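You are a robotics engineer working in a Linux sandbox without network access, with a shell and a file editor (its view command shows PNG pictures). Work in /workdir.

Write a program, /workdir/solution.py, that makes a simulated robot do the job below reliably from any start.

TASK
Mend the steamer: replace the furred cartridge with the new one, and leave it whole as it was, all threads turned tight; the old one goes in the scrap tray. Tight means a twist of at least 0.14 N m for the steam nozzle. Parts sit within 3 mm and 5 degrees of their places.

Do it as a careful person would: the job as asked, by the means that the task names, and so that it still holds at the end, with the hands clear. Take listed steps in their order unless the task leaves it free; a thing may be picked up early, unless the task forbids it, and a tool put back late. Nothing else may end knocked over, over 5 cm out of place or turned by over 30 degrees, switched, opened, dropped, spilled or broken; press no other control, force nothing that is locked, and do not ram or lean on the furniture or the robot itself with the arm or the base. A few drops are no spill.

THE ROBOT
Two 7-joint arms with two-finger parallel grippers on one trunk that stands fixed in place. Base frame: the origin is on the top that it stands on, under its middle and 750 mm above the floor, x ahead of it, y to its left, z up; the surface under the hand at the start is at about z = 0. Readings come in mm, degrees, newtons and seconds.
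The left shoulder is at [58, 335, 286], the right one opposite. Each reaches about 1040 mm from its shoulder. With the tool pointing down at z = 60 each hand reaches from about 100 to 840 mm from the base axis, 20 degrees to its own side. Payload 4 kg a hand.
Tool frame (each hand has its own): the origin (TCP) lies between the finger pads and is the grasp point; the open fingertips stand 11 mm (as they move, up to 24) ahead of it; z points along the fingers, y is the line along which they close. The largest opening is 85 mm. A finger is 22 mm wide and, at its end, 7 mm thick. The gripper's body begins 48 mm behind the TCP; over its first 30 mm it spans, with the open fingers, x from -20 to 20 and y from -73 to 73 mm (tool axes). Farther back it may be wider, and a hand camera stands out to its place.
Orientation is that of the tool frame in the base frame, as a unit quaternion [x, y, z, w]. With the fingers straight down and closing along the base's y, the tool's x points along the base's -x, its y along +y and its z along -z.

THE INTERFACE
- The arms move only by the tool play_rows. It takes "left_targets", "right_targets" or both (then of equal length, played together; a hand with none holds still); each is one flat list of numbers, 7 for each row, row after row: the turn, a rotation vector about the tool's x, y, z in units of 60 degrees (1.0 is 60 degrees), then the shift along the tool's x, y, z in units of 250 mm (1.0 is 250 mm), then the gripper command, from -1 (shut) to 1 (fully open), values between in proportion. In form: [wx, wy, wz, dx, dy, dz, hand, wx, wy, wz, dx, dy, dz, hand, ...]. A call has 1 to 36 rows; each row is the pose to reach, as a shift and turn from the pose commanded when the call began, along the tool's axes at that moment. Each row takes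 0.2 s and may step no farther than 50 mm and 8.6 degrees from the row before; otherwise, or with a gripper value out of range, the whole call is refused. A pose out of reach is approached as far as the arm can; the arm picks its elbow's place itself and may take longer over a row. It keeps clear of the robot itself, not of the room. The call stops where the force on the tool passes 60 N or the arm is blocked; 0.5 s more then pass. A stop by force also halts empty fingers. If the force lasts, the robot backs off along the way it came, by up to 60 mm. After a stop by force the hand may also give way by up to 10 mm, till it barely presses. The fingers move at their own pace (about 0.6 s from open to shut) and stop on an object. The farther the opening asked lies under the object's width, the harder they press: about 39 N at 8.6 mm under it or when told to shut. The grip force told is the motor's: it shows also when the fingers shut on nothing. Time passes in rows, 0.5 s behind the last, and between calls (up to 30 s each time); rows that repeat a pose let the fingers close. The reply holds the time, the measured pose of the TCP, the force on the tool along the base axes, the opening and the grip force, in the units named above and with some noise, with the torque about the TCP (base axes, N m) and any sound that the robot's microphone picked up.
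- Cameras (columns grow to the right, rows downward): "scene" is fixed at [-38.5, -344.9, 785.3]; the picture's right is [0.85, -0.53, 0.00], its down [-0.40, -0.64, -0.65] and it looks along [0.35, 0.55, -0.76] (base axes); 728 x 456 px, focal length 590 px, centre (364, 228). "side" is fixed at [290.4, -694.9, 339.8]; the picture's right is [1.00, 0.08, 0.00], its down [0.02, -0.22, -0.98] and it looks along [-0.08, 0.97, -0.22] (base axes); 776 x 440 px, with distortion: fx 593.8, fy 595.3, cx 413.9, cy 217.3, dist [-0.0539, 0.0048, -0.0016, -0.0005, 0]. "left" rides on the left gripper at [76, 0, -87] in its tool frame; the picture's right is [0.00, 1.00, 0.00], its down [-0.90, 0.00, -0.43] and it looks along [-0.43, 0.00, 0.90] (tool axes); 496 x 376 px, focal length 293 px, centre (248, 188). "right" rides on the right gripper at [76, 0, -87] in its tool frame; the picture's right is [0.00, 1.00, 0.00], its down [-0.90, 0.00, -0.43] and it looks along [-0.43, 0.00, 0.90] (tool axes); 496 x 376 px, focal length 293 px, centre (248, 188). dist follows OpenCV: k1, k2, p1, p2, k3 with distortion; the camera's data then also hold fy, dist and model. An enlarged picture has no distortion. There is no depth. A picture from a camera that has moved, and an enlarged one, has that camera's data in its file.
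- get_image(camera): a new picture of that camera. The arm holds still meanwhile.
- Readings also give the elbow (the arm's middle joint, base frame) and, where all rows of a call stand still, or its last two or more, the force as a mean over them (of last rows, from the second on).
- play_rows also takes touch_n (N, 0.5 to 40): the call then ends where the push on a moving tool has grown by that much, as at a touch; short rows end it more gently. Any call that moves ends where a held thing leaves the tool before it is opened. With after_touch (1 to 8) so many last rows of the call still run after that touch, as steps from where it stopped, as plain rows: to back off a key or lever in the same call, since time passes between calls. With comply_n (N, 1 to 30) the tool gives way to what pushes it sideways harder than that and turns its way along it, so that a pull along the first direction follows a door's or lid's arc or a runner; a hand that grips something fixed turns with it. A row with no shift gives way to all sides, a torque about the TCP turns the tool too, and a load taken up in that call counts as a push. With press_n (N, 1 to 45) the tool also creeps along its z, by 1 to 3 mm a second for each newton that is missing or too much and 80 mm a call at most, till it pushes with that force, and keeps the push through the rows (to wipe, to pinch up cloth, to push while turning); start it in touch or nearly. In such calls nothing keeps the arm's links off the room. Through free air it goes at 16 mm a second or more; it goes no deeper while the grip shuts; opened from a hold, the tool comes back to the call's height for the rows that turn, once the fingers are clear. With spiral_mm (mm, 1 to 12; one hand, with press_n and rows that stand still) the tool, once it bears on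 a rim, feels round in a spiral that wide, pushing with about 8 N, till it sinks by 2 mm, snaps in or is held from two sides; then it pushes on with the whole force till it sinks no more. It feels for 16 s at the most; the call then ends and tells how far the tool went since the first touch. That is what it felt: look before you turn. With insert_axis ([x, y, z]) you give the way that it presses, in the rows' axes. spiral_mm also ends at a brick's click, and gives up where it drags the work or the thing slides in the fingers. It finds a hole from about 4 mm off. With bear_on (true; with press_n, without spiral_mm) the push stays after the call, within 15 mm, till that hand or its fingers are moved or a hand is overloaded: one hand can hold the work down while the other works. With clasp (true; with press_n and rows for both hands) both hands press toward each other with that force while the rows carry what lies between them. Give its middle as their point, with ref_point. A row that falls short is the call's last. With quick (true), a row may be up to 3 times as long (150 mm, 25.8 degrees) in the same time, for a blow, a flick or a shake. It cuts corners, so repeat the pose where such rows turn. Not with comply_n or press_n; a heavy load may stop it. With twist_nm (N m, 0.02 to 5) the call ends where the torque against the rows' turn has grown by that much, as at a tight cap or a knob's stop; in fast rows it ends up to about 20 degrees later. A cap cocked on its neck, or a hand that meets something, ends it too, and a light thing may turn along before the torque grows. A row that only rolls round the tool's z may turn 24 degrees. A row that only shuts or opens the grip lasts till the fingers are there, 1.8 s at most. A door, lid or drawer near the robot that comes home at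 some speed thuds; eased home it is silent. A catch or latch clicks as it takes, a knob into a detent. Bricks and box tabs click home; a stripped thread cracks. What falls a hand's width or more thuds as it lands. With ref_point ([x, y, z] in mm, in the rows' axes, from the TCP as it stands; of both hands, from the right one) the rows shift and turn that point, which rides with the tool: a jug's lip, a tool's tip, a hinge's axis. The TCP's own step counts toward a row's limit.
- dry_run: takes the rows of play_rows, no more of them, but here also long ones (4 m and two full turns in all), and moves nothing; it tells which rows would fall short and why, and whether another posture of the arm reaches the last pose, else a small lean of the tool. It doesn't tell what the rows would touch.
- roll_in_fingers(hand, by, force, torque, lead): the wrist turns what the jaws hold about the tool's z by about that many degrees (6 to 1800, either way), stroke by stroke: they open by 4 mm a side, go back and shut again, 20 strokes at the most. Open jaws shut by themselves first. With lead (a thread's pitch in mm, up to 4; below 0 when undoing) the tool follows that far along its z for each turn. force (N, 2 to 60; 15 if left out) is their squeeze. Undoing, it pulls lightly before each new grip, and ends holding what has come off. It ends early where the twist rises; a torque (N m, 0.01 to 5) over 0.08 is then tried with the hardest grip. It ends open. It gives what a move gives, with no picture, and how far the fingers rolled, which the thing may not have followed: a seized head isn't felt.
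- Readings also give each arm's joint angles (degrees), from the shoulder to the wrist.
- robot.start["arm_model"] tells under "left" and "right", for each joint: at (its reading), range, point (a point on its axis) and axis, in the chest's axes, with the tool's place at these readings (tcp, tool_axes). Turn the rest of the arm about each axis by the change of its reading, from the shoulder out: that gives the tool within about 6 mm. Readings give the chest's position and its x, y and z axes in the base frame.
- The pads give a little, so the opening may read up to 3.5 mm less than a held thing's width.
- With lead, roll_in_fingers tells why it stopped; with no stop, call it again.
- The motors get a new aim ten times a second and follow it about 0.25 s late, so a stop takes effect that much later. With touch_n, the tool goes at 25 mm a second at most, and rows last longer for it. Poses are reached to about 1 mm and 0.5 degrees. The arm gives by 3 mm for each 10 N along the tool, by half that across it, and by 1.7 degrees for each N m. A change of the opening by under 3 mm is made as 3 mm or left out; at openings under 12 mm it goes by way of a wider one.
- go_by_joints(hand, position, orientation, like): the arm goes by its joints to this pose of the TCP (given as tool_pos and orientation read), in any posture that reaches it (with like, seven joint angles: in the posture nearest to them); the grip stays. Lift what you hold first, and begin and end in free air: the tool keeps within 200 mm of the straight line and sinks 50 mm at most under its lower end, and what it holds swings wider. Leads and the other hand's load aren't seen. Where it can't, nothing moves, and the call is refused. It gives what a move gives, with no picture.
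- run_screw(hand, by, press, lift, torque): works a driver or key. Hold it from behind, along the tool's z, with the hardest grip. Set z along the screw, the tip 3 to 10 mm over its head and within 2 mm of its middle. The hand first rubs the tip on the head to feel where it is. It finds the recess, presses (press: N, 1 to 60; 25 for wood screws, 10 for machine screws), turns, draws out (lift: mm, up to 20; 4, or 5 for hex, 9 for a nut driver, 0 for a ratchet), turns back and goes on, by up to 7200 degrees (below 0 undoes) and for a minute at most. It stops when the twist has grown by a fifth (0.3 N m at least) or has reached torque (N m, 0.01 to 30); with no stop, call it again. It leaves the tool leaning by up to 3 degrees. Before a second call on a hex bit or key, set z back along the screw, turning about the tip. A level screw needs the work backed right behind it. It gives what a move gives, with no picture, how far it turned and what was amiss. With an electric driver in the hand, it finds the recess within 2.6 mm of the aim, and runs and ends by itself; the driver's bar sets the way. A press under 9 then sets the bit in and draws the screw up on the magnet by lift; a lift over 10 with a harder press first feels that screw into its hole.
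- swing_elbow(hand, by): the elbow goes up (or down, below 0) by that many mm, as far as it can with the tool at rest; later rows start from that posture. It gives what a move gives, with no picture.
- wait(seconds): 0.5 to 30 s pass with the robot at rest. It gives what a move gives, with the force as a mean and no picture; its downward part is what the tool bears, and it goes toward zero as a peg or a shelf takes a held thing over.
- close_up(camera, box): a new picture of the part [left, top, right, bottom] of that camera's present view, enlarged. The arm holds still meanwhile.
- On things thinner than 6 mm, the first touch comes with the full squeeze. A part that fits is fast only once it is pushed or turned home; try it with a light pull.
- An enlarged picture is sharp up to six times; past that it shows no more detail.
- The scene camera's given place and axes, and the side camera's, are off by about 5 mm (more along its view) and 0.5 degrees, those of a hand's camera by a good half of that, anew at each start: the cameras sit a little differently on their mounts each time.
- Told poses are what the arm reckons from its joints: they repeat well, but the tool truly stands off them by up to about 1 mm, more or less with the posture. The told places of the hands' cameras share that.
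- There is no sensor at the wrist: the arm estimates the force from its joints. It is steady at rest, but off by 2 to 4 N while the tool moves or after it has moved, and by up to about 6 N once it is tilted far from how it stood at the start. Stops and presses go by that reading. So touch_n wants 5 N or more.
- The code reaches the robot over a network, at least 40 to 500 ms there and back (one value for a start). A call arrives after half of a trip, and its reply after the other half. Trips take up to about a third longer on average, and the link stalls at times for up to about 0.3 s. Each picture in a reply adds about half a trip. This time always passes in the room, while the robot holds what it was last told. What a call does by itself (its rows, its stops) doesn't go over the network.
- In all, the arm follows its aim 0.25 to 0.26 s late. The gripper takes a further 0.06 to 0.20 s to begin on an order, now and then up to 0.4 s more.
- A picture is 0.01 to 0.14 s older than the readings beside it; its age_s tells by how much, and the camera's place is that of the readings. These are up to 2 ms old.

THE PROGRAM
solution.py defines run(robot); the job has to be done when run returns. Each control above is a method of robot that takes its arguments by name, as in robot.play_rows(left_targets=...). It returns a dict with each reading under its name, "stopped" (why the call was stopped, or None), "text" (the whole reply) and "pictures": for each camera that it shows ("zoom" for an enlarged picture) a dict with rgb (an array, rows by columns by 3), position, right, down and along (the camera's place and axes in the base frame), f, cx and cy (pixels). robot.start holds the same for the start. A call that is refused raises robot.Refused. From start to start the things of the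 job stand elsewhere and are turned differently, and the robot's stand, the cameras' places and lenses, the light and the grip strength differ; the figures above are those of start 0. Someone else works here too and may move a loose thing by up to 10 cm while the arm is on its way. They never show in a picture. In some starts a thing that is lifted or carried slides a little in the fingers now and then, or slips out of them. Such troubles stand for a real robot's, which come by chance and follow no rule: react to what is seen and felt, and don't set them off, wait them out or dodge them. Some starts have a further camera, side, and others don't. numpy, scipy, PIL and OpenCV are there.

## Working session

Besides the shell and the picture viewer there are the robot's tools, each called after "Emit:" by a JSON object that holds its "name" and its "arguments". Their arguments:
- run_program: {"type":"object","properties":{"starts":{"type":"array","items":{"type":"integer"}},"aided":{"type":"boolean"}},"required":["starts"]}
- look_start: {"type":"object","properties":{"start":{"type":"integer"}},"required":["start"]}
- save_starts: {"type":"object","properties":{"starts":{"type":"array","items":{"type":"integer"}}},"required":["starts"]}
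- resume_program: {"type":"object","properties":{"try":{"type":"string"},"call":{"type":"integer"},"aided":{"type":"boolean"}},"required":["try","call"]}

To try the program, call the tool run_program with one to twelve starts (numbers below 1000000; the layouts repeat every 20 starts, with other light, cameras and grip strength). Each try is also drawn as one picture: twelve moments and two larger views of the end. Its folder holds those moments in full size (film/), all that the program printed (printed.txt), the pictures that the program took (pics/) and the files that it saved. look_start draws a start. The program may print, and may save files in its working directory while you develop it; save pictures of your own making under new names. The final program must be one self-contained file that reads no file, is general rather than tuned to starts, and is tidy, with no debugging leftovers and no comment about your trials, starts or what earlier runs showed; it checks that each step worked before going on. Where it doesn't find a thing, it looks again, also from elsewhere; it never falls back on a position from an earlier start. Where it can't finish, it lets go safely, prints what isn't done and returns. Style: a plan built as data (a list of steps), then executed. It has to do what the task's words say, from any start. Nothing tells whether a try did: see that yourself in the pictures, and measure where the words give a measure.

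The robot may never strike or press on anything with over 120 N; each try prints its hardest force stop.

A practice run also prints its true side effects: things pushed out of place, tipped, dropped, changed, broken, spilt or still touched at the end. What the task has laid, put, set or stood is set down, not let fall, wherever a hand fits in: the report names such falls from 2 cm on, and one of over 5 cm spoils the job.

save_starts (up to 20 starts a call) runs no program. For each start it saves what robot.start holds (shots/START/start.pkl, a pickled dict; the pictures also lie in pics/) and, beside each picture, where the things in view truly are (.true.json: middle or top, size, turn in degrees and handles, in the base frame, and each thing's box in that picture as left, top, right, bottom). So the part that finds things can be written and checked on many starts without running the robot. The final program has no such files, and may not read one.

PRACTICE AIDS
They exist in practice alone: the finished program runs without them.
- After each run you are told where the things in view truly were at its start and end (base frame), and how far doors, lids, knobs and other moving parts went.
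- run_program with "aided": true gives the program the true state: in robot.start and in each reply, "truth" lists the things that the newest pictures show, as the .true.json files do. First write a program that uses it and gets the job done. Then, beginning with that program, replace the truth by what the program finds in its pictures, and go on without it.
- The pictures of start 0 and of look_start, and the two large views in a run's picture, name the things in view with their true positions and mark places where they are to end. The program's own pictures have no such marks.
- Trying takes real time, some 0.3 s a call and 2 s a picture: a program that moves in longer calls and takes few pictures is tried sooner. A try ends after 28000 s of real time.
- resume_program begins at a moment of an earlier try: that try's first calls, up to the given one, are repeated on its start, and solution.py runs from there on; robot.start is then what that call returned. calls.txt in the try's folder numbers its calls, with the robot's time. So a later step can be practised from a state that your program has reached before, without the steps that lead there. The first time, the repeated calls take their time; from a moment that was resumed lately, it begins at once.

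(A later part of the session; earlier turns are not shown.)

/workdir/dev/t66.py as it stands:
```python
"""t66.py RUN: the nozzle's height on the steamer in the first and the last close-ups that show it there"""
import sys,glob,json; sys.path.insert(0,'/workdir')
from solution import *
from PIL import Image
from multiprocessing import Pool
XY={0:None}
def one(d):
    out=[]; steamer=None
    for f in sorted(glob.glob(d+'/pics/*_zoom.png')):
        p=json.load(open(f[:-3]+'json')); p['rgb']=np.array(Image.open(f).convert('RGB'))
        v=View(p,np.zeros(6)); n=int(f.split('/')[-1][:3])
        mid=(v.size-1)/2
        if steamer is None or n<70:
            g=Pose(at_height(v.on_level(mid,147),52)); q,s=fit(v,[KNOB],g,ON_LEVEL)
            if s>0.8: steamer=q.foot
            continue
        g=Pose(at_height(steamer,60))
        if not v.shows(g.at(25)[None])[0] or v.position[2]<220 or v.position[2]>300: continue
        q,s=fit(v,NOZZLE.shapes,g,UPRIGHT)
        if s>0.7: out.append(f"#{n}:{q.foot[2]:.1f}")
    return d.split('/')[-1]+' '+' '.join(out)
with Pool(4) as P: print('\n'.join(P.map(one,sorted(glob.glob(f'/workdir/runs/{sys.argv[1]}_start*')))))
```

Emit:
{"name": "run_program", "arguments": {"starts": [13010,13111,13212,13313,13414,13515,13616,13717,13818,13919]}}

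```text
start 13010: the program ran to its end; ended at 643 s after 339 calls; force stops 0; side effects: none; picture: runs/064_start13010/film.png
truly, at the start (base frame, mm): cap steamer middle [330.0, 21.0, 36.0], turned -100.0 degrees; new cartridge middle [121.0, 244.0, 17.0], turned 82.0 degrees; steam dome middle [330.0, 21.0, 105.0], turned -100.0 degrees; scrap tray top [341.0, 272.0, 4.0], turned -87.0 degrees; cap steamer leaflet middle [563.0, 71.0, 133.0], turned -91.0 degrees; box lid middle [263.0, 508.0, 100.0], turned -88.0 degrees; scrap tray middle [341.0, 272.0, 15.0], turned -87.0 degrees; baseball cap middle [294.0, 505.0, 74.0], its own corners [[165.0, 584.0, 38.0], [165.0, 441.0, 27.0], [373.0, 430.0, 60.0], [370.0, 566.0, 82.0]], 71% lying open; cartridge board middle [216.0, 200.0, 12.0], turned -100.0 degrees; storage box middle [263.0, 508.0, 50.0], turned -88.0 degrees; baseball cap middle [272.0, 514.0, 49.0], its own corners [[123.0, 580.0, 15.0], [133.0, 430.0, 13.0], [343.0, 438.0, 15.0], [400.0, 607.0, 62.0]], 68% lying open; baseball cap middle [269.0, 514.0, 46.0], its own corners [[133.0, 586.0, 6.0], [139.0, 432.0, 6.0], [347.0, 453.0, 14.0], [348.0, 589.0, 16.0]], 70% lying open; spray bottle trigger middle [587.0, -451.0, 225.0], turned to -0.0 degrees (shut 0.0, open 20.0)
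truly, at the end (base frame, mm): cap steamer middle [330.0, 21.0, 36.0], turned -100.0 degrees; new cartridge middle [330.0, 20.0, 62.0], turned -144.0 degrees; steam dome middle [330.0, 21.0, 105.0], turned -100.0 degrees; furred cartridge middle [342.0, 272.0, 39.0], turned -88.0 degrees; scrap tray top [341.0, 272.0, 4.0], turned -87.0 degrees; box lid middle [263.0, 508.0, 100.0], turned -88.0 degrees; lid of the empty box middle [495.0, -665.0, 100.0], turned -92.0 degrees; baseball cap middle [294.0, 505.0, 74.0], its own corners [[165.0, 584.0, 38.0], [165.0, 441.0, 27.0], [373.0, 430.0, 60.0], [370.0, 566.0, 82.0]], 71% lying open; spray bottle trigger middle [587.0, -451.0, 225.0], turned to -0.0 degrees (shut 0.0, open 20.0); storage box middle [263.0, 508.0, 50.0], turned -88.0 degrees; lint roller roll middle [222.0, -607.0, 26.0], turned to 0.0 degrees (shut 0.0, open 360.0); baseball cap middle [272.0, 514.0, 49.0], its own corners [[123.0, 580.0, 15.0], [133.0, 430.0, 13.0], [343.0, 438.0, 15.0], [400.0, 607.0, 62.0]], 68% lying open; lint roller middle [215.0, -658.0, 26.0], turned 82.0 degrees; baseball cap middle [269.0, 514.0, 46.0], its own corners [[133.0, 586.0, 6.0], [139.0, 432.0, 6.0], [347.0, 453.0, 14.0], [348.0, 589.0, 16.0]], 70% lying open; empty storage box middle [495.0, -665.0, 50.0], turned -92.0 degrees; sponge middle [390.0, -485.0, 16.0]
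truly, parts that move: spray bottle trigger turns from 0 (shut) to 20 (open) degrees: -0 at the start, -0 to -0 on the way, -0 at the end; lint roller roll turns from 0 (shut) to 360 (open) degrees: 0 at the start, 0 to 0 on the way, 0 at the end
The steamer is mended.

start 13111: the program ran to its end; ended at 625 s after 331 calls; force stops 0; side effects: none; picture: runs/064_start13111/film.png
truly, at the start (base frame, mm): cap steamer middle [268.0, -17.0, 36.0], turned -86.0 degrees; new cartridge middle [247.0, 246.0, 43.0], turned -82.0 degrees; steam dome middle [268.0, -17.0, 105.0], turned -86.0 degrees; scrap tray top [377.0, 283.0, 4.0], turned -76.0 degrees; scrap tray middle [377.0, 283.0, 15.0], turned -76.0 degrees; box lid middle [263.0, 508.0, 100.0], turned -88.0 degrees; baseball cap middle [294.0, 505.0, 74.0], its own corners [[165.0, 584.0, 38.0], [165.0, 441.0, 27.0], [373.0, 430.0, 60.0], [370.0, 566.0, 82.0]], 71% lying open; storage box middle [263.0, 508.0, 50.0], turned -88.0 degrees; cartridge board middle [247.0, 246.0, 12.0], turned -82.0 degrees; baseball cap middle [272.0, 514.0, 49.0], its own corners [[123.0, 580.0, 15.0], [133.0, 430.0, 13.0], [343.0, 438.0, 15.0], [400.0, 607.0, 62.0]], 68% lying open; baseball cap middle [269.0, 514.0, 46.0], its own corners [[133.0, 586.0, 6.0], [139.0, 432.0, 6.0], [347.0, 453.0, 14.0], [348.0, 589.0, 16.0]], 70% lying open; cap steamer leaflet middle [568.0, 9.0, 133.0], turned -92.0 degrees; spray bottle trigger middle [587.0, -451.0, 225.0], turned to -0.0 degrees (shut 0.0, open 20.0)
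truly, at the end (base frame, mm): cap steamer middle [268.0, -17.0, 36.0], turned -86.0 degrees; new cartridge middle [268.0, -16.0, 62.0], turned -97.0 degrees; steam dome middle [268.0, -17.0, 105.0], turned -87.0 degrees; furred cartridge middle [379.0, 283.0, 39.0], turned -65.0 degrees; scrap tray top [377.0, 283.0, 4.0], turned -76.0 degrees; box lid middle [263.0, 508.0, 100.0], turned -88.0 degrees; lid of the empty box middle [495.0, -665.0, 100.0], turned -92.0 degrees; spray bottle trigger middle [587.0, -451.0, 225.0], turned to -0.0 degrees (shut 0.0, open 20.0); baseball cap middle [294.0, 505.0, 74.0], its own corners [[165.0, 584.0, 38.0], [165.0, 441.0, 27.0], [373.0, 430.0, 60.0], [370.0, 566.0, 82.0]], 71% lying open; storage box middle [263.0, 508.0, 50.0], turned -88.0 degrees; lint roller roll middle [222.0, -607.0, 26.0], turned to 0.0 degrees (shut 0.0, open 360.0); baseball cap middle [272.0, 514.0, 49.0], its own corners [[123.0, 580.0, 15.0], [133.0, 430.0, 13.0], [343.0, 438.0, 15.0], [400.0, 607.0, 62.0]], 68% lying open; lint roller middle [215.0, -658.0, 26.0], turned 82.0 degrees; baseball cap middle [269.0, 514.0, 46.0], its own corners [[133.0, 586.0, 6.0], [139.0, 432.0, 6.0], [347.0, 453.0, 14.0], [348.0, 589.0, 16.0]], 70% lying open; empty storage box middle [495.0, -665.0, 50.0], turned -92.0 degrees; sponge middle [390.0, -485.0, 16.0]
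truly, parts that move: spray bottle trigger turns from 0 (shut) to 20 (open) degrees: -0 at the start, -0 to -0 on the way, -0 at the end; lint roller roll turns from 0 (shut) to 360 (open) degrees: 0 at the start, 0 to 0 on the way, 0 at the end
The steamer is mended.

start 13212: the program ran to its end; ended at 531 s after 332 calls; force stops 0; side effects: none; picture: runs/064_start13212/film.png
truly, at the start (base frame, mm): cap steamer middle [317.0, -69.0, 36.0], turned -54.0 degrees; new cartridge middle [188.0, 111.0, 17.0], turned 29.0 degrees; steam dome middle [317.0, -69.0, 105.0], turned -54.0 degrees; scrap tray top [336.0, 242.0, 4.0], turned -103.0 degrees; spray bottle trigger middle [587.0, -451.0, 225.0], turned to -0.0 degrees (shut 0.0, open 20.0); cap steamer leaflet middle [560.0, 15.0, 133.0], turned -90.0 degrees; scrap tray middle [336.0, 242.0, 15.0], turned -103.0 degrees; spray bottle middle [600.0, -485.0, 135.0], turned -70.0 degrees; cartridge board middle [176.0, 212.0, 12.0], turned -59.0 degrees; sponge middle [390.0, -485.0, 16.0]; box lid middle [263.0, 508.0, 100.0], turned -88.0 degrees
truly, at the end (base frame, mm): cap steamer middle [316.0, -69.0, 36.0], turned -54.0 degrees; new cartridge middle [317.0, -69.0, 62.0], turned 39.0 degrees; steam dome middle [316.0, -69.0, 105.0], turned -53.0 degrees; furred cartridge middle [335.0, 240.0, 39.0], turned -36.0 degrees; scrap tray top [336.0, 242.0, 4.0], turned -103.0 degrees; box lid middle [263.0, 508.0, 100.0], turned -88.0 degrees; lid of the empty box middle [495.0, -665.0, 100.0], turned -92.0 degrees; baseball cap middle [294.0, 505.0, 74.0], its own corners [[165.0, 584.0, 38.0], [165.0, 441.0, 27.0], [373.0, 430.0, 60.0], [370.0, 566.0, 82.0]],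 71% lying open; spray bottle trigger middle [587.0, -451.0, 225.0], turned to -0.0 degrees (shut 0.0, open 20.0); storage box middle [263.0, 508.0, 50.0], turned -88.0 degrees; lint roller roll middle [222.0, -607.0, 26.0], turned to 0.0 degrees (shut 0.0, open 360.0); baseball cap middle [272.0, 514.0, 49.0], its own corners [[123.0, 580.0, 15.0], [133.0, 430.0, 13.0], [343.0, 438.0, 15.0], [400.0, 607.0, 62.0]], 68% lying open; lint roller middle [215.0, -658.0, 26.0], turned 82.0 degrees; empty storage box middle [495.0, -665.0, 50.0], turned -92.0 degrees; sponge middle [390.0, -485.0, 16.0]; cap brush middle [209.0, -428.0, 16.0], turned -62.0 degrees
truly, parts that move: spray bottle trigger turns from 0 (shut) to 20 (open) degrees: -0 at the start, -0 to -0 on the way, -0 at the end; lint roller roll turns from 0 (shut) to 360 (open) degrees: 0 at the start, 0 to 0 on the way, 0 at the end
The steamer is mended.

start 13313: the program ran to its end; ended at 527 s after 332 calls; force stops 0; side effects: none; picture: runs/064_start13313/film.png
truly, at the start (base frame, mm): cap steamer middle [216.0, -55.0, 36.0], turned -101.0 degrees; new cartridge middle [201.0, 205.0, 43.0], turned 21.0 degrees; steam dome middle [216.0, -55.0, 105.0], turned -101.0 degrees; scrap tray top [358.0, 294.0, 4.0], turned -95.0 degrees; cap steamer leaflet middle [550.0, 30.0, 133.0], turned -94.0 degrees; scrap tray middle [358.0, 294.0, 15.0], turned -95.0 degrees; cartridge board middle [234.0, 230.0, 12.0], turned -82.0 degrees; box lid middle [263.0, 508.0, 100.0], turned -88.0 degrees; baseball cap middle [294.0, 505.0, 74.0], its own corners [[165.0, 584.0, 38.0], [165.0, 441.0, 27.0], [373.0, 430.0, 60.0], [370.0, 566.0, 82.0]], 71% lying open; spray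 bottle middle [600.0, -485.0, 135.0], turned -70.0 degrees; storage box middle [263.0, 508.0, 50.0], turned -88.0 degrees; sponge middle [390.0, -485.0, 16.0]
truly, at the end (base frame, mm): cap steamer middle [216.0, -55.0, 36.0], turned -101.0 degrees; new cartridge middle [216.0, -54.0, 62.0], turned 11.0 degrees; steam dome middle [216.0, -55.0, 105.0], turned -101.0 degrees; furred cartridge middle [358.0, 295.0, 39.0], turned -77.0 degrees; scrap tray top [358.0, 294.0, 4.0], turned -95.0 degrees; box lid middle [263.0, 508.0, 100.0], turned -88.0 degrees; lid of the empty box middle [495.0, -665.0, 100.0], turned -92.0 degrees; baseball cap middle [294.0, 505.0, 74.0], its own corners [[165.0, 584.0, 38.0], [165.0, 441.0, 27.0], [373.0, 430.0, 60.0], [370.0, 566.0, 82.0]], 71% lying open; storage box middle [263.0, 508.0, 50.0], turned -88.0 degrees; lint roller roll middle [222.0, -607.0, 26.0], turned to 0.0 degrees (shut 0.0, open 360.0); baseball cap middle [272.0, 514.0, 49.0], its own corners [[123.0, 580.0, 15.0], [133.0, 430.0, 13.0], [343.0, 438.0, 15.0], [400.0, 607.0, 62.0]], 68% lying open; lint roller middle [215.0, -658.0, 26.0], turned 82.0 degrees; empty storage box middle [495.0, -665.0, 50.0], turned -92.0 degrees; sponge middle [390.0, -485.0, 16.0]; cap brush middle [209.0, -428.0, 16.0], turned -62.0 degrees; spray bottle middle [600.0, -485.0, 135.0], turned -70.0 degrees
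truly, parts that move: lint roller roll turns from 0 (shut) to 360 (open) degrees: 0 at the start, 0 to 0 on the way, 0 at the end
The steamer is mended.

start 13414: the program ran to its end; ended at 547 s after 330 calls; force stops 0; side effects: none; picture: runs/064_start13414/film.png
truly, at the start (base frame, mm): cap steamer middle [234.0, -9.0, 36.0], turned -103.0 degrees; new cartridge middle [188.0, 118.0, 17.0], turned -33.0 degrees; steam dome middle [234.0, -9.0, 105.0], turned -103.0 degrees; scrap tray top [356.0, 256.0, 4.0], turned -106.0 degrees; cap steamer leaflet middle [556.0, 34.0, 133.0], turned -84.0 degrees; scrap tray middle [356.0, 256.0, 15.0], turned -106.0 degrees; cartridge board middle [213.0, 212.0, 12.0], turned -117.0 degrees; spray bottle trigger middle [587.0, -451.0, 225.0], turned to -0.0 degrees (shut 0.0, open 20.0); box lid middle [263.0, 508.0, 100.0], turned -88.0 degrees; baseball cap middle [294.0, 505.0, 74.0], its own corners [[165.0, 584.0, 38.0], [165.0, 441.0, 27.0], [373.0, 430.0, 60.0], [370.0, 566.0, 82.0]], 71% lying open; storage box middle [263.0, 508.0, 50.0], turned -88.0 degrees; baseball cap middle [272.0, 514.0, 49.0], its own corners [[123.0, 580.0, 15.0], [133.0, 430.0, 13.0], [343.0, 438.0, 15.0], [400.0, 607.0, 62.0]], 68% lying open
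truly, at the end (base frame, mm): cap steamer middle [234.0, -9.0, 36.0], turned -103.0 degrees; new cartridge middle [235.0, -10.0, 62.0], turned 36.0 degrees; steam dome middle [234.0, -9.0, 105.0], turned -102.0 degrees; furred cartridge middle [357.0, 258.0, 39.0], turned -72.0 degrees; scrap tray top [356.0, 256.0, 4.0], turned -106.0 degrees; box lid middle [263.0, 508.0, 100.0], turned -88.0 degrees; lid of the empty box middle [495.0, -665.0, 100.0], turned -92.0 degrees; baseball cap middle [294.0, 505.0, 74.0], its own corners [[165.0, 584.0, 38.0], [165.0, 441.0, 27.0], [373.0, 430.0, 60.0], [370.0, 566.0, 82.0]], 71% lying open; spray bottle trigger middle [587.0, -451.0, 225.0], turned to -0.0 degrees (shut 0.0, open 20.0); storage box middle [263.0, 508.0, 50.0], turned -88.0 degrees; lint roller roll middle [222.0, -607.0, 26.0], turned to 0.0 degrees (shut 0.0, open 360.0); baseball cap middle [272.0, 514.0, 49.0], its own corners [[123.0, 580.0, 15.0], [133.0, 430.0, 13.0], [343.0, 438.0, 15.0], [400.0, 607.0, 62.0]], 68% lying open; lint roller middle [215.0, -658.0, 26.0], turned 82.0 degrees; empty storage box middle [495.0, -665.0, 50.0], turned -92.0 degrees; sponge middle [390.0, -485.0, 16.0]; cap brush middle [209.0, -428.0, 16.0], turned -62.0 degrees
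truly, parts that move: spray bottle trigger turns from 0 (shut) to 20 (open) degrees: -0 at the start, -0 to -0 on the way, -0 at the end; lint roller roll turns from 0 (shut) to 360 (open) degrees: 0 at the start, 0 to 0 on the way, 0 at the end
The steamer is mended.

start 13515: the program ran to its end; ended at 559 s after 314 calls; force stops 0; side effects: none; picture: runs/064_start13515/film.png
truly, at the start (base frame, mm): cap steamer middle [250.0, -19.0, 36.0], turned -52.0 degrees; new cartridge middle [169.0, 238.0, 35.0], turned -91.0 degrees; steam dome middle [250.0, -19.0, 105.0], turned -52.0 degrees; scrap tray top [349.0, 267.0, 4.0], turned -82.0 degrees; cap steamer leaflet middle [555.0, 10.0, 133.0], turned -92.0 degrees; box lid middle [263.0, 508.0, 100.0], turned -88.0 degrees; scrap tray middle [349.0, 267.0, 15.0], turned -82.0 degrees; baseball cap middle [294.0, 505.0, 74.0], its own corners [[165.0, 584.0, 38.0], [165.0, 441.0, 27.0], [373.0, 430.0, 60.0], [370.0, 566.0, 82.0]], 71% lying open; storage box middle [263.0, 508.0, 50.0], turned -88.0 degrees; baseball cap middle [272.0, 514.0, 49.0], its own corners [[123.0, 580.0, 15.0], [133.0, 430.0, 13.0], [343.0, 438.0, 15.0], [400.0, 607.0, 62.0]], 68% lying open; cartridge board middle [230.0, 206.0, 12.0], turned -98.0 degrees
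truly, at the end (base frame, mm): cap steamer middle [249.0, -19.0, 36.0], turned -52.0 degrees; new cartridge middle [250.0, -18.0, 62.0], turned -111.0 degrees; steam dome middle [249.0, -19.0, 105.0], turned -53.0 degrees; furred cartridge middle [351.0, 268.0, 39.0], turned -47.0 degrees; scrap tray top [349.0, 267.0, 4.0], turned -82.0 degrees; box lid middle [263.0, 508.0, 100.0], turned -88.0 degrees; lid of the empty box middle [495.0, -665.0, 100.0], turned -92.0 degrees; baseball cap middle [294.0, 505.0, 74.0], its own corners [[165.0, 584.0, 38.0], [165.0, 441.0, 27.0], [373.0, 430.0, 60.0], [370.0, 566.0, 82.0]], 71% lying open; spray bottle trigger middle [587.0, -451.0, 225.0], turned to -0.0 degrees (shut 0.0, open 20.0); storage box middle [263.0, 508.0, 50.0], turned -88.0 degrees; lint roller roll middle [222.0, -607.0, 26.0], turned to 0.0 degrees (shut 0.0, open 360.0); baseball cap middle [272.0, 514.0, 49.0], its own corners [[123.0, 580.0, 15.0], [133.0, 430.0, 13.0], [343.0, 438.0, 15.0], [400.0, 607.0, 62.0]], 68% lying open; lint roller middle [215.0, -658.0, 26.0], turned 82.0 degrees; empty storage box middle [495.0, -665.0, 50.0], turned -92.0 degrees; sponge middle [390.0, -485.0, 16.0]; cap brush middle [209.0, -428.0, 16.0], turned -62.0 degrees
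truly, parts that move: spray bottle trigger turns from 0 (shut) to 20 (open) degrees: -0 at the start, -0 to -0 on the way, -0 at the end; lint roller roll turns from 0 (shut) to 360 (open) degrees: 0 at the start, 0 to 0 on the way, 0 at the end
The steamer is mended.

start 13616: the program ran to its end; ended at 516 s after 326 calls; force stops 0; side effects: none; picture: runs/064_start13616/film.png
truly, at the start (base frame, mm): cap steamer middle [291.0, -40.0, 36.0], turned -88.0 degrees; new cartridge middle [237.0, 292.0, 17.0], turned 169.0 degrees; steam dome middle [291.0, -40.0, 105.0], turned -88.0 degrees; scrap tray top [346.0, 290.0, 4.0], turned -78.0 degrees; cap steamer leaflet middle [546.0, 98.0, 133.0], turned -95.0 degrees; scrap tray middle [346.0, 290.0, 15.0], turned -78.0 degrees; box lid middle [263.0, 508.0, 100.0], turned -88.0 degrees; baseball cap middle [294.0, 505.0, 74.0], its own corners [[165.0, 584.0, 38.0], [165.0, 441.0, 27.0], [373.0, 430.0, 60.0], [370.0, 566.0, 82.0]], 71% lying open; storage box middle [263.0, 508.0, 50.0], turned -88.0 degrees; baseball cap middle [272.0, 514.0, 49.0], its own corners [[123.0, 580.0, 15.0], [133.0, 430.0, 13.0], [343.0, 438.0, 15.0], [400.0, 607.0, 62.0]], 68% lying open; baseball cap middle [269.0, 514.0, 46.0], its own corners [[133.0, 586.0, 6.0], [139.0, 432.0, 6.0], [347.0, 453.0, 14.0], [348.0, 589.0, 16.0]], 70% lying open; cartridge board middle [201.0, 190.0, 12.0], turned -99.0 degrees
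truly, at the end (base frame, mm): cap steamer middle [291.0, -40.0, 36.0], turned -88.0 degrees; new cartridge middle [291.0, -41.0, 63.0], turned -31.0 degrees; steam dome middle [291.0, -40.0, 105.0], turned -89.0 degrees; furred cartridge middle [334.0, 291.0, 39.0], turned -90.0 degrees; scrap tray top [346.0, 290.0, 4.0], turned -78.0 degrees; box lid middle [263.0, 508.0, 100.0], turned -88.0 degrees; lid of the empty box middle [495.0, -665.0, 100.0], turned -92.0 degrees; baseball cap middle [294.0, 505.0, 74.0], its own corners [[165.0, 584.0, 38.0], [165.0, 441.0, 27.0], [373.0, 430.0, 60.0], [370.0, 566.0, 82.0]], 71% lying open; storage box middle [263.0, 508.0, 50.0], turned -88.0 degrees; lint roller roll middle [222.0, -607.0, 26.0], turned to 0.0 degrees (shut 0.0, open 360.0); baseball cap middle [272.0, 514.0, 49.0], its own corners [[123.0, 580.0, 15.0], [133.0, 430.0, 13.0], [343.0, 438.0, 15.0], [400.0, 607.0, 62.0]], 68% lying open; lint roller middle [215.0, -658.0, 26.0], turned 82.0 degrees; baseball cap middle [269.0, 514.0, 46.0], its own corners [[133.0, 586.0, 6.0], [139.0, 432.0, 6.0], [347.0, 453.0, 14.0], [348.0, 589.0, 16.0]], 70% lying open; empty storage box middle [495.0, -665.0, 50.0], turned -92.0 degrees; sponge middle [390.0, -485.0, 16.0]; cap brush middle [209.0, -428.0, 16.0], turned -62.0 degrees
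truly, parts that move: lint roller roll turns from 0 (shut) to 360 (open) degrees: 0 at the start, 0 to 0 on the way, 0 at the end
The steamer is mended.

start 13717: the program ran to its end; ended at 509 s after 312 calls; force stops 0; side effects: none; picture: runs/064_start13717/film.png
truly, at the start (base frame, mm): cap steamer middle [281.0, -44.0, 36.0], turned -149.0 degrees; new cartridge middle [264.0, 249.0, 43.0], turned -88.0 degrees; steam dome middle [281.0, -44.0, 105.0], turned -149.0 degrees; scrap tray top [370.0, 254.0, 4.0], turned -97.0 degrees; scrap tray middle [370.0, 254.0, 15.0], turned -97.0 degrees; cap steamer leaflet middle [547.0, 1.0, 133.0], turned -88.0 degrees; box lid middle [263.0, 508.0, 100.0], turned -88.0 degrees; baseball cap middle [294.0, 505.0, 74.0], its own corners [[165.0, 584.0, 38.0], [165.0, 441.0, 27.0], [373.0, 430.0, 60.0], [370.0, 566.0, 82.0]], 71% lying open; storage box middle [263.0, 508.0, 50.0], turned -88.0 degrees; cartridge board middle [226.0, 229.0, 12.0], turned -107.0 degrees; baseball cap middle [272.0, 514.0, 49.0], its own corners [[123.0, 580.0, 15.0], [133.0, 430.0, 13.0], [343.0, 438.0, 15.0], [400.0, 607.0, 62.0]], 68% lying open; spray bottle trigger middle [587.0, -451.0, 225.0], turned to -0.0 degrees (shut 0.0, open 20.0)
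truly, at the end (base frame, mm): cap steamer middle [281.0, -43.0, 36.0], turned -149.0 degrees; new cartridge middle [281.0, -44.0, 62.0], turned -106.0 degrees; steam dome middle [281.0, -43.0, 105.0], turned -149.0 degrees; furred cartridge middle [371.0, 254.0, 39.0], turned -140.0 degrees; scrap tray top [370.0, 255.0, 4.0], turned -97.0 degrees; box lid middle [263.0, 508.0, 100.0], turned -88.0 degrees; lid of the empty box middle [495.0, -665.0, 100.0], turned -92.0 degrees; baseball cap middle [294.0, 505.0, 74.0], its own corners [[165.0, 584.0, 38.0], [165.0, 441.0, 27.0], [373.0, 430.0, 60.0], [370.0, 566.0, 82.0]], 71% lying open; spray bottle trigger middle [587.0, -451.0, 225.0], turned to -0.0 degrees (shut 0.0, open 20.0); storage box middle [263.0, 508.0, 50.0], turned -88.0 degrees; lint roller roll middle [222.0, -607.0, 26.0], turned to 0.0 degrees (shut 0.0, open 360.0); baseball cap middle [272.0, 514.0, 49.0], its own corners [[123.0, 580.0, 15.0], [133.0, 430.0, 13.0], [343.0, 438.0, 15.0], [400.0, 607.0, 62.0]], 68% lying open; lint roller middle [215.0, -658.0, 26.0], turned 82.0 degrees; empty storage box middle [495.0, -665.0, 50.0], turned -92.0 degrees; sponge middle [390.0, -485.0, 16.0]; cap brush middle [209.0, -428.0, 16.0], turned -62.0 degrees
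truly, parts that move: spray bottle trigger turns from 0 (shut) to 20 (open) degrees: -0 at the start, -0 to -0 on the way, -0 at the end; lint roller roll turns from 0 (shut) to 360 (open) degrees: 0 at the start, 0 to 0 on the way, 0 at the end
The steamer is mended.

start 13818: the program ran to its end; ended at 543 s after 337 calls; force stops 0; side effects: none; picture: runs/064_start13818/film.png
truly, at the start (base frame, mm): cap steamer middle [245.0, -17.0, 36.0], turned -77.0 degrees; new cartridge middle [254.0, 120.0, 17.0], turned 38.0 degrees; steam dome middle [245.0, -17.0, 105.0], turned -77.0 degrees; scrap tray top [307.0, 303.0, 4.0], turned -73.0 degrees; cap steamer leaflet middle [569.0, -20.0, 133.0], turned -95.0 degrees; scrap tray middle [307.0, 303.0, 15.0], turned -73.0 degrees; box lid middle [263.0, 508.0, 100.0], turned -88.0 degrees; baseball cap middle [294.0, 505.0, 74.0], its own corners [[165.0, 584.0, 38.0], [165.0, 441.0, 27.0], [373.0, 430.0, 60.0], [370.0, 566.0, 82.0]], 71% lying open; storage box middle [263.0, 508.0, 50.0], turned -88.0 degrees; baseball cap middle [272.0, 514.0, 49.0], its own corners [[123.0, 580.0, 15.0], [133.0, 430.0, 13.0], [343.0, 438.0, 15.0], [400.0, 607.0, 62.0]], 68% lying open; cartridge board middle [168.0, 169.0, 12.0], turned -53.0 degrees; spray bottle trigger middle [587.0, -451.0, 225.0], turned to -0.0 degrees (shut 0.0, open 20.0)
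truly, at the end (base frame, mm): cap steamer middle [245.0, -17.0, 36.0], turned -77.0 degrees; new cartridge middle [246.0, -18.0, 62.0], turned -57.0 degrees; steam dome middle [245.0, -17.0, 105.0], turned -77.0 degrees; furred cartridge middle [301.0, 290.0, 39.0], turned -67.0 degrees; scrap tray top [307.0, 303.0, 4.0], turned -73.0 degrees; box lid middle [263.0, 508.0, 100.0], turned -88.0 degrees; lid of the empty box middle [495.0, -665.0, 100.0], turned -92.0 degrees; baseball cap middle [294.0, 505.0, 74.0], its own corners [[165.0, 584.0, 38.0], [165.0, 441.0, 27.0], [373.0, 430.0, 60.0], [370.0, 566.0, 82.0]], 71% lying open; spray bottle trigger middle [587.0, -451.0, 225.0], turned to -0.0 degrees (shut 0.0, open 20.0); storage box middle [263.0, 508.0, 50.0], turned -88.0 degrees; lint roller roll middle [222.0, -607.0, 26.0], turned to 0.0 degrees (shut 0.0, open 360.0); baseball cap middle [272.0, 514.0, 49.0], its own corners [[123.0, 580.0, 15.0], [133.0, 430.0, 13.0], [343.0, 438.0, 15.0], [400.0, 607.0, 62.0]], 68% lying open; lint roller middle [215.0, -658.0, 26.0], turned 82.0 degrees; empty storage box middle [495.0, -665.0, 50.0], turned -92.0 degrees; sponge middle [390.0, -485.0, 16.0]; cap brush middle [209.0, -428.0, 16.0], turned -62.0 degrees
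truly, parts that move: spray bottle trigger turns from 0 (shut) to 20 (open) degrees: -0 at the start, -0 to -0 on the way, -0 at the end; lint roller roll turns from 0 (shut) to 360 (open) degrees: 0 at the start, 0 to 0 on the way, 0 at the end
The steamer is mended.

start 13919: the program ran to its end; ended at 529 s after 339 calls; force stops 0; side effects: none; picture: runs/064_start13919/film.png
truly, at the start (base frame, mm): cap steamer middle [233.0, -83.0, 36.0], turned -70.0 degrees; new cartridge middle [227.0, 298.0, 17.0], turned -3.0 degrees; steam dome middle [233.0, -83.0, 105.0], turned -70.0 degrees; scrap tray top [340.0, 298.0, 4.0], turned -86.0 degrees; cap steamer leaflet middle [543.0, -15.0, 133.0], turned -90.0 degrees; scrap tray middle [340.0, 298.0, 15.0], turned -86.0 degrees; cartridge board middle [204.0, 207.0, 12.0], turned -94.0 degrees; box lid middle [263.0, 508.0, 100.0], turned -88.0 degrees; spray bottle trigger middle [587.0, -451.0, 225.0], turned to -0.0 degrees (shut 0.0, open 20.0)
truly, at the end (base frame, mm): cap steamer middle [233.0, -84.0, 36.0], turned -70.0 degrees; new cartridge middle [233.0, -85.0, 62.0], turned 126.0 degrees; steam dome middle [233.0, -84.0, 105.0], turned -70.0 degrees; furred cartridge middle [340.0, 298.0, 39.0], turned -44.0 degrees; scrap tray top [340.0, 298.0, 4.0], turned -86.0 degrees; box lid middle [263.0, 508.0, 100.0], turned -88.0 degrees; lid of the empty box middle [495.0, -665.0, 100.0], turned -92.0 degrees; spray bottle trigger middle [587.0, -451.0, 225.0], turned to -0.0 degrees (shut 0.0, open 20.0); baseball cap middle [294.0, 505.0, 74.0], its own corners [[165.0, 584.0, 38.0], [165.0, 441.0, 27.0], [373.0, 430.0, 60.0], [370.0, 566.0, 82.0]], 71% lying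 open; storage box middle [263.0, 508.0, 50.0], turned -88.0 degrees; lint roller roll middle [222.0, -607.0, 26.0], turned to 0.0 degrees (shut 0.0, open 360.0); baseball cap middle [272.0, 514.0, 49.0], its own corners [[123.0, 580.0, 15.0], [133.0, 430.0, 13.0], [343.0, 438.0, 15.0], [400.0, 607.0, 62.0]], 68% lying open; lint roller middle [215.0, -658.0, 26.0], turned 82.0 degrees; baseball cap middle [269.0, 514.0, 46.0], its own corners [[133.0, 586.0, 6.0], [139.0, 432.0, 6.0], [347.0, 453.0, 14.0], [348.0, 589.0, 16.0]], 70% lying open; empty storage box middle [495.0, -665.0, 50.0], turned -92.0 degrees; sponge middle [390.0, -485.0, 16.0]
truly, parts that move: spray bottle trigger turns from 0 (shut) to 20 (open) degrees: -0 at the start, -0 to -0 on the way, -0 at the end; lint roller roll turns from 0 (shut) to 360 (open) degrees: 0 at the start, 0 to 0 on the way, 0 at the end
The steamer is mended.
```

```bash
cd /workdir && python3 dev/t66.py 064; cmp solution.py /tmp/solution_clean_063.py && echo "solution is build 063"; cat runs/064_start*/printed.txt | sort | uniq -c; ls runs/064_start13010/film; python3 - <<'E'
import glob,cv2,numpy as np
ims=[]
for d in sorted(glob.glob('/workdir/runs/064_start*')):
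    im=cv2.imread(d+'/film.png'); print(d,im.shape); ims.append(im)
E
```

```text
064_start13010 #96:65.6 #99:65.4 #270:69.3 #273:69.2 #346:62.0
064_start13111 #96:58.6 #99:58.7 #260:66.3 #263:66.3 #331:58.7
064_start13212 #91:64.9 #95:65.2 #266:67.0 #269:67.4 #334:60.3
064_start13313 #95:60.0 #98:59.6 #259:67.5 #262:67.3 #329:59.8
064_start13414 #95:60.3 #99:60.1 #267:70.1 #270:70.5 #333:62.2
064_start13515 #93:55.8 #97:55.7 #248:63.3 #251:63.4 #318:55.5
064_start13616 #92:55.5 #96:54.8 #260:67.7 #263:68.6 #328:60.4
064_start13717 #94:62.7 #97:63.0 #245:70.3 #249:71.0 #314:63.0
064_start13818 #95:55.4 #99:55.5 #267:76.5 #270:76.5 #335:68.9
064_start13919 #91:63.6 #95:62.9 #263:73.5 #266:73.7 #337:66.6
solution is build 063
     10 The steamer is mended.
00_0s.png
01_26s.png
02_49s.png
03_88s.png
04_118s.png
05_153s.png
06_193s.png
07_247s.png
08_311s.png
09_426s.png
10_530s.png
11_643s.png
/workdir/runs/064_start13010 (1000, 1280, 3)
/workdir/runs/064_start13111 (1000, 1280, 3)
/workdir/runs/064_start13212 (1000, 1280, 3)
/workdir/runs/064_start13313 (1000, 1280, 3)
/workdir/runs/064_start13414 (1000, 1280, 3)
/workdir/runs/064_start13515 (1000, 1280, 3)
/workdir/runs/064_start13616 (1000, 1280, 3)
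/workdir/runs/064_start13717 (1000, 1280, 3)
/workdir/runs/064_start13818 (1000, 1280, 3)
/workdir/runs/064_start13919 (1000, 1280, 3)
```

View /workdir/runs/064_start13919/film.png

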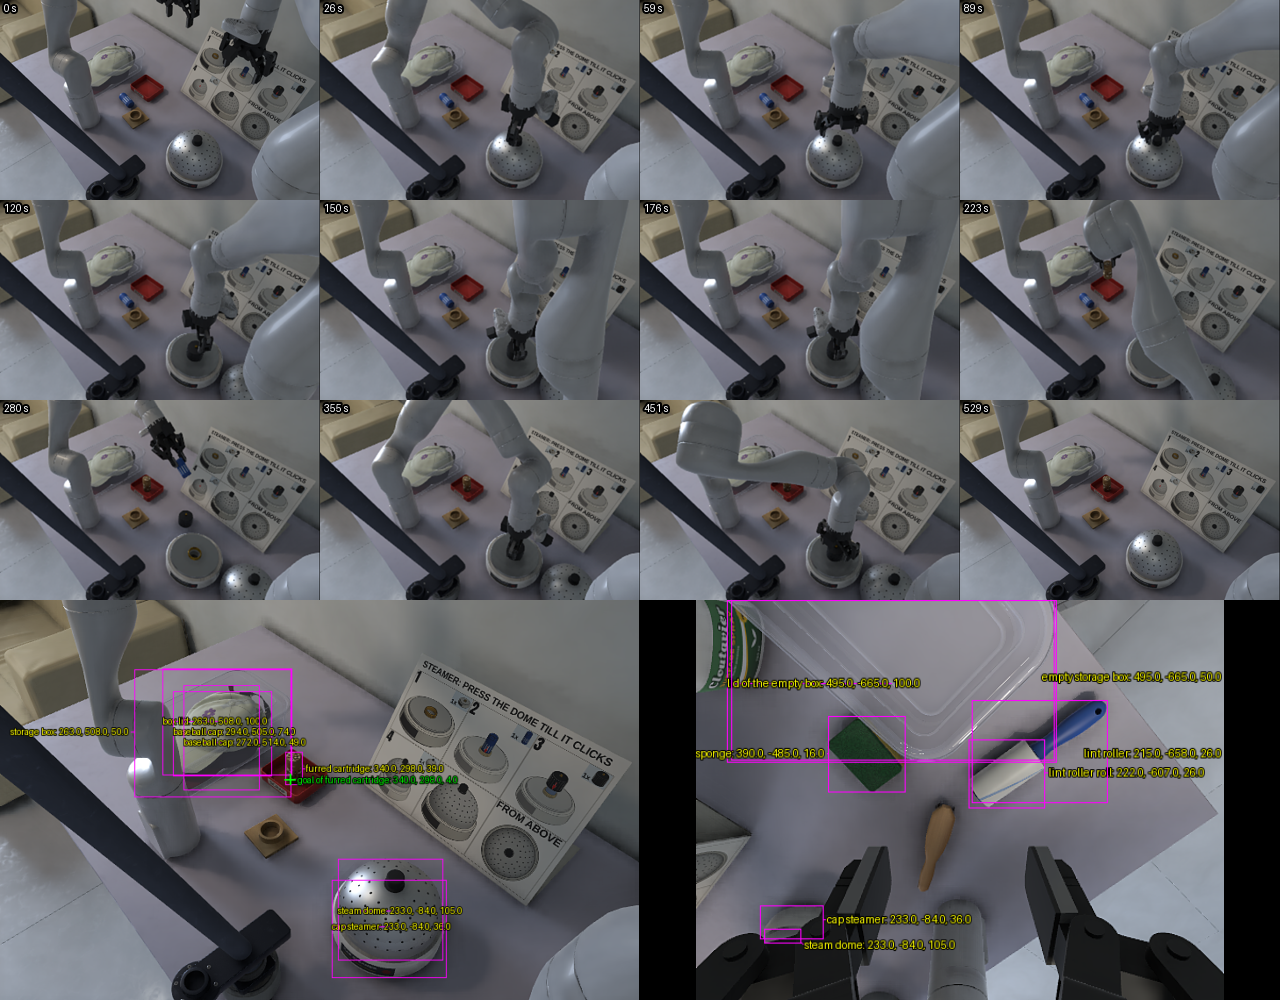

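```bash
cd /workdir && python3 - <<'E'
import glob,cv2,numpy as np
ims=[]
for d in sorted(glob.glob('/workdir/runs/064_start*')):
    f=sorted(glob.glob(d+'/film/*.png'))[-1]
    im=cv2.imread(f); im=cv2.resize(im,(480,int(480*im.shape[0]/im.shape[1])),interpolation=cv2.INTER_AREA)
    cv2.putText(im,d.split('start')[-1],(4,16),0,0.55,(0,255,255),1); ims.append(im)
while len(ims)%3: ims.append(ims[0]*0)
cv2.imwrite('/tmp/ends.png',np.vstack([np.hstack(ims[k:k+3]) for k in range(0,len(ims),3)]))
E
sed -n 1,30p solution.py; echo ...; grep -n "open(\|import \|truth\|pickle\|print(\|sleep" solution.py; grep -n -i "start [0-9]\|trial\|earlier run\|debug\|todo" solution.py; awk 'length>100' solution.py | wc -l; python3 -m pyflakes solution.py
```

```text
"""Mends the steamer: dome off, nozzle off, cartridge changed, nozzle tight, dome on.

Lengths are in mm, angles in degrees, forces in N and torques in N m.
"""

import contextlib
import itertools
import re
from collections import namedtuple

import cv2
import numpy as np
from scipy import ndimage
from scipy.optimize import least_squares
from scipy.spatial import cKDTree
from scipy.spatial.transform import Rotation

# ---------------------------------------------------------------- geometry

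UP = np.array([0.0, 0.0, 1.0])


def unit(vector):
    return np.asarray(vector, float) / max(np.linalg.norm(vector), 1e-12)


def wrapped(angle):
    return (angle + 180) % 360 - 180


...
6:import contextlib
7:import itertools
8:import re
9:from collections import namedtuple
11:import cv2
12:import numpy as np
13:from scipy import ndimage
14:from scipy.optimize import least_squares
15:from scipy.spatial import cKDTree
16:from scipy.spatial.transform import Rotation
1729:        print(f"{name}: {trouble}")
1743:            print("Not done:", "; ".join(left.name for left in PLAN[number:]))
1745:    print("The steamer is mended.")
0
python3.13: No module named pyflakes
```

View /tmp/ends.png

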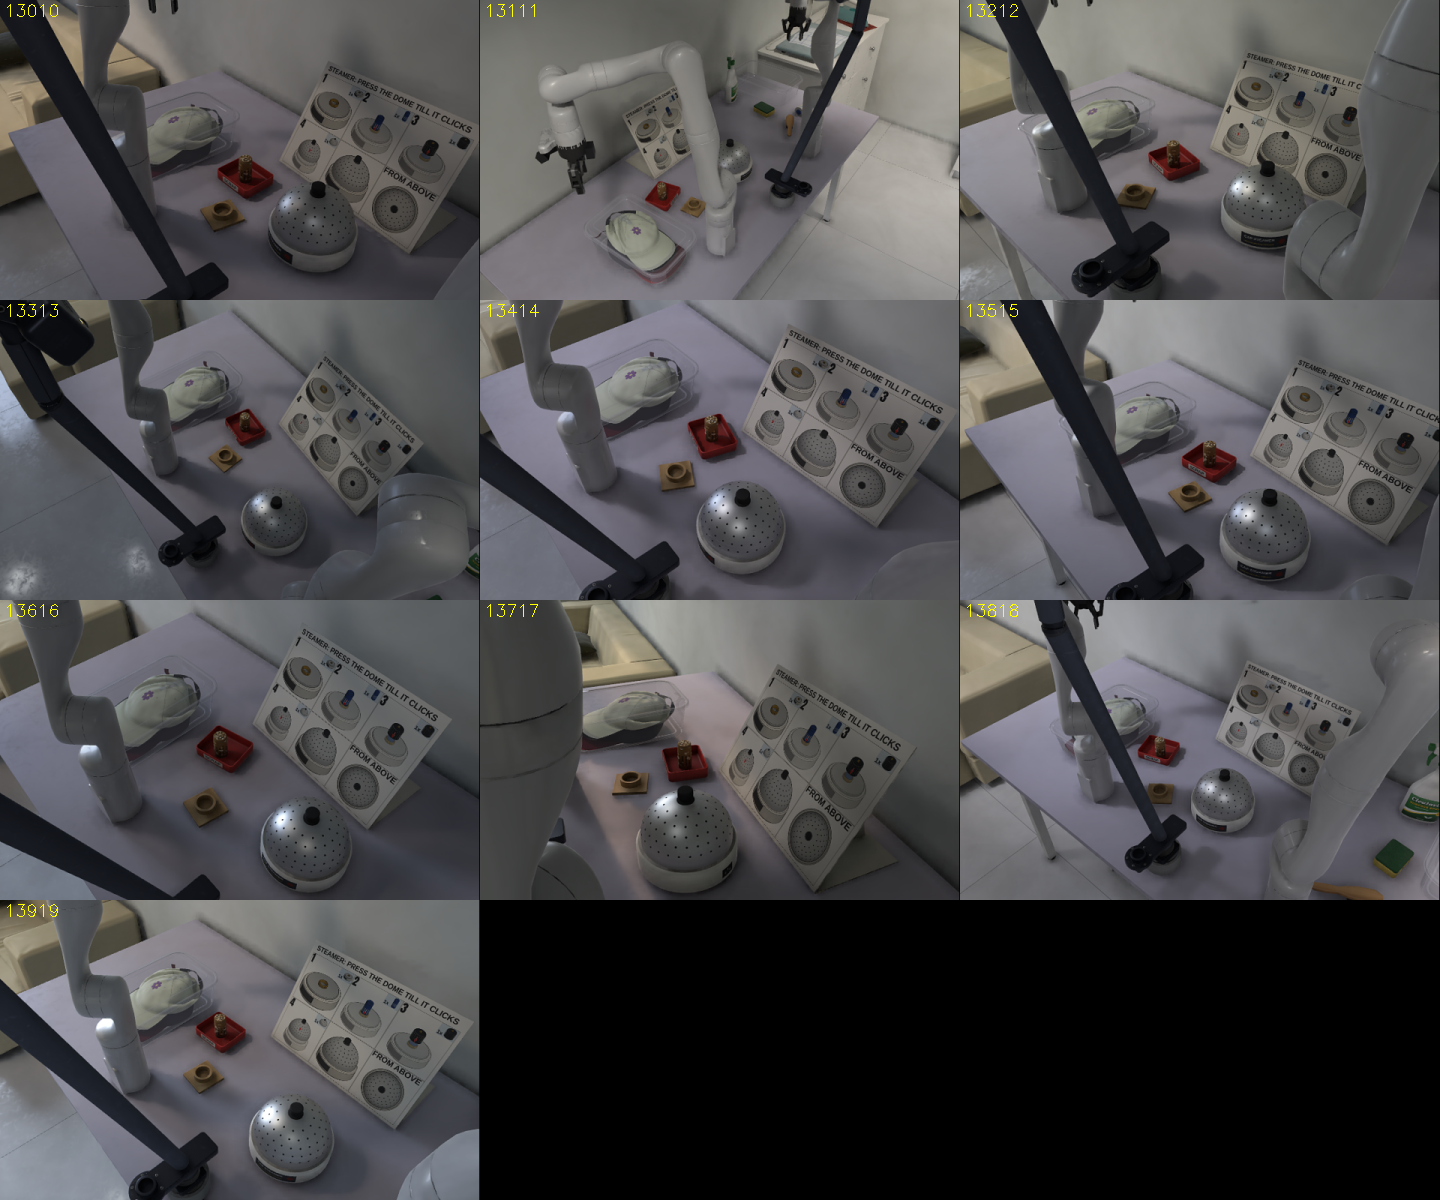

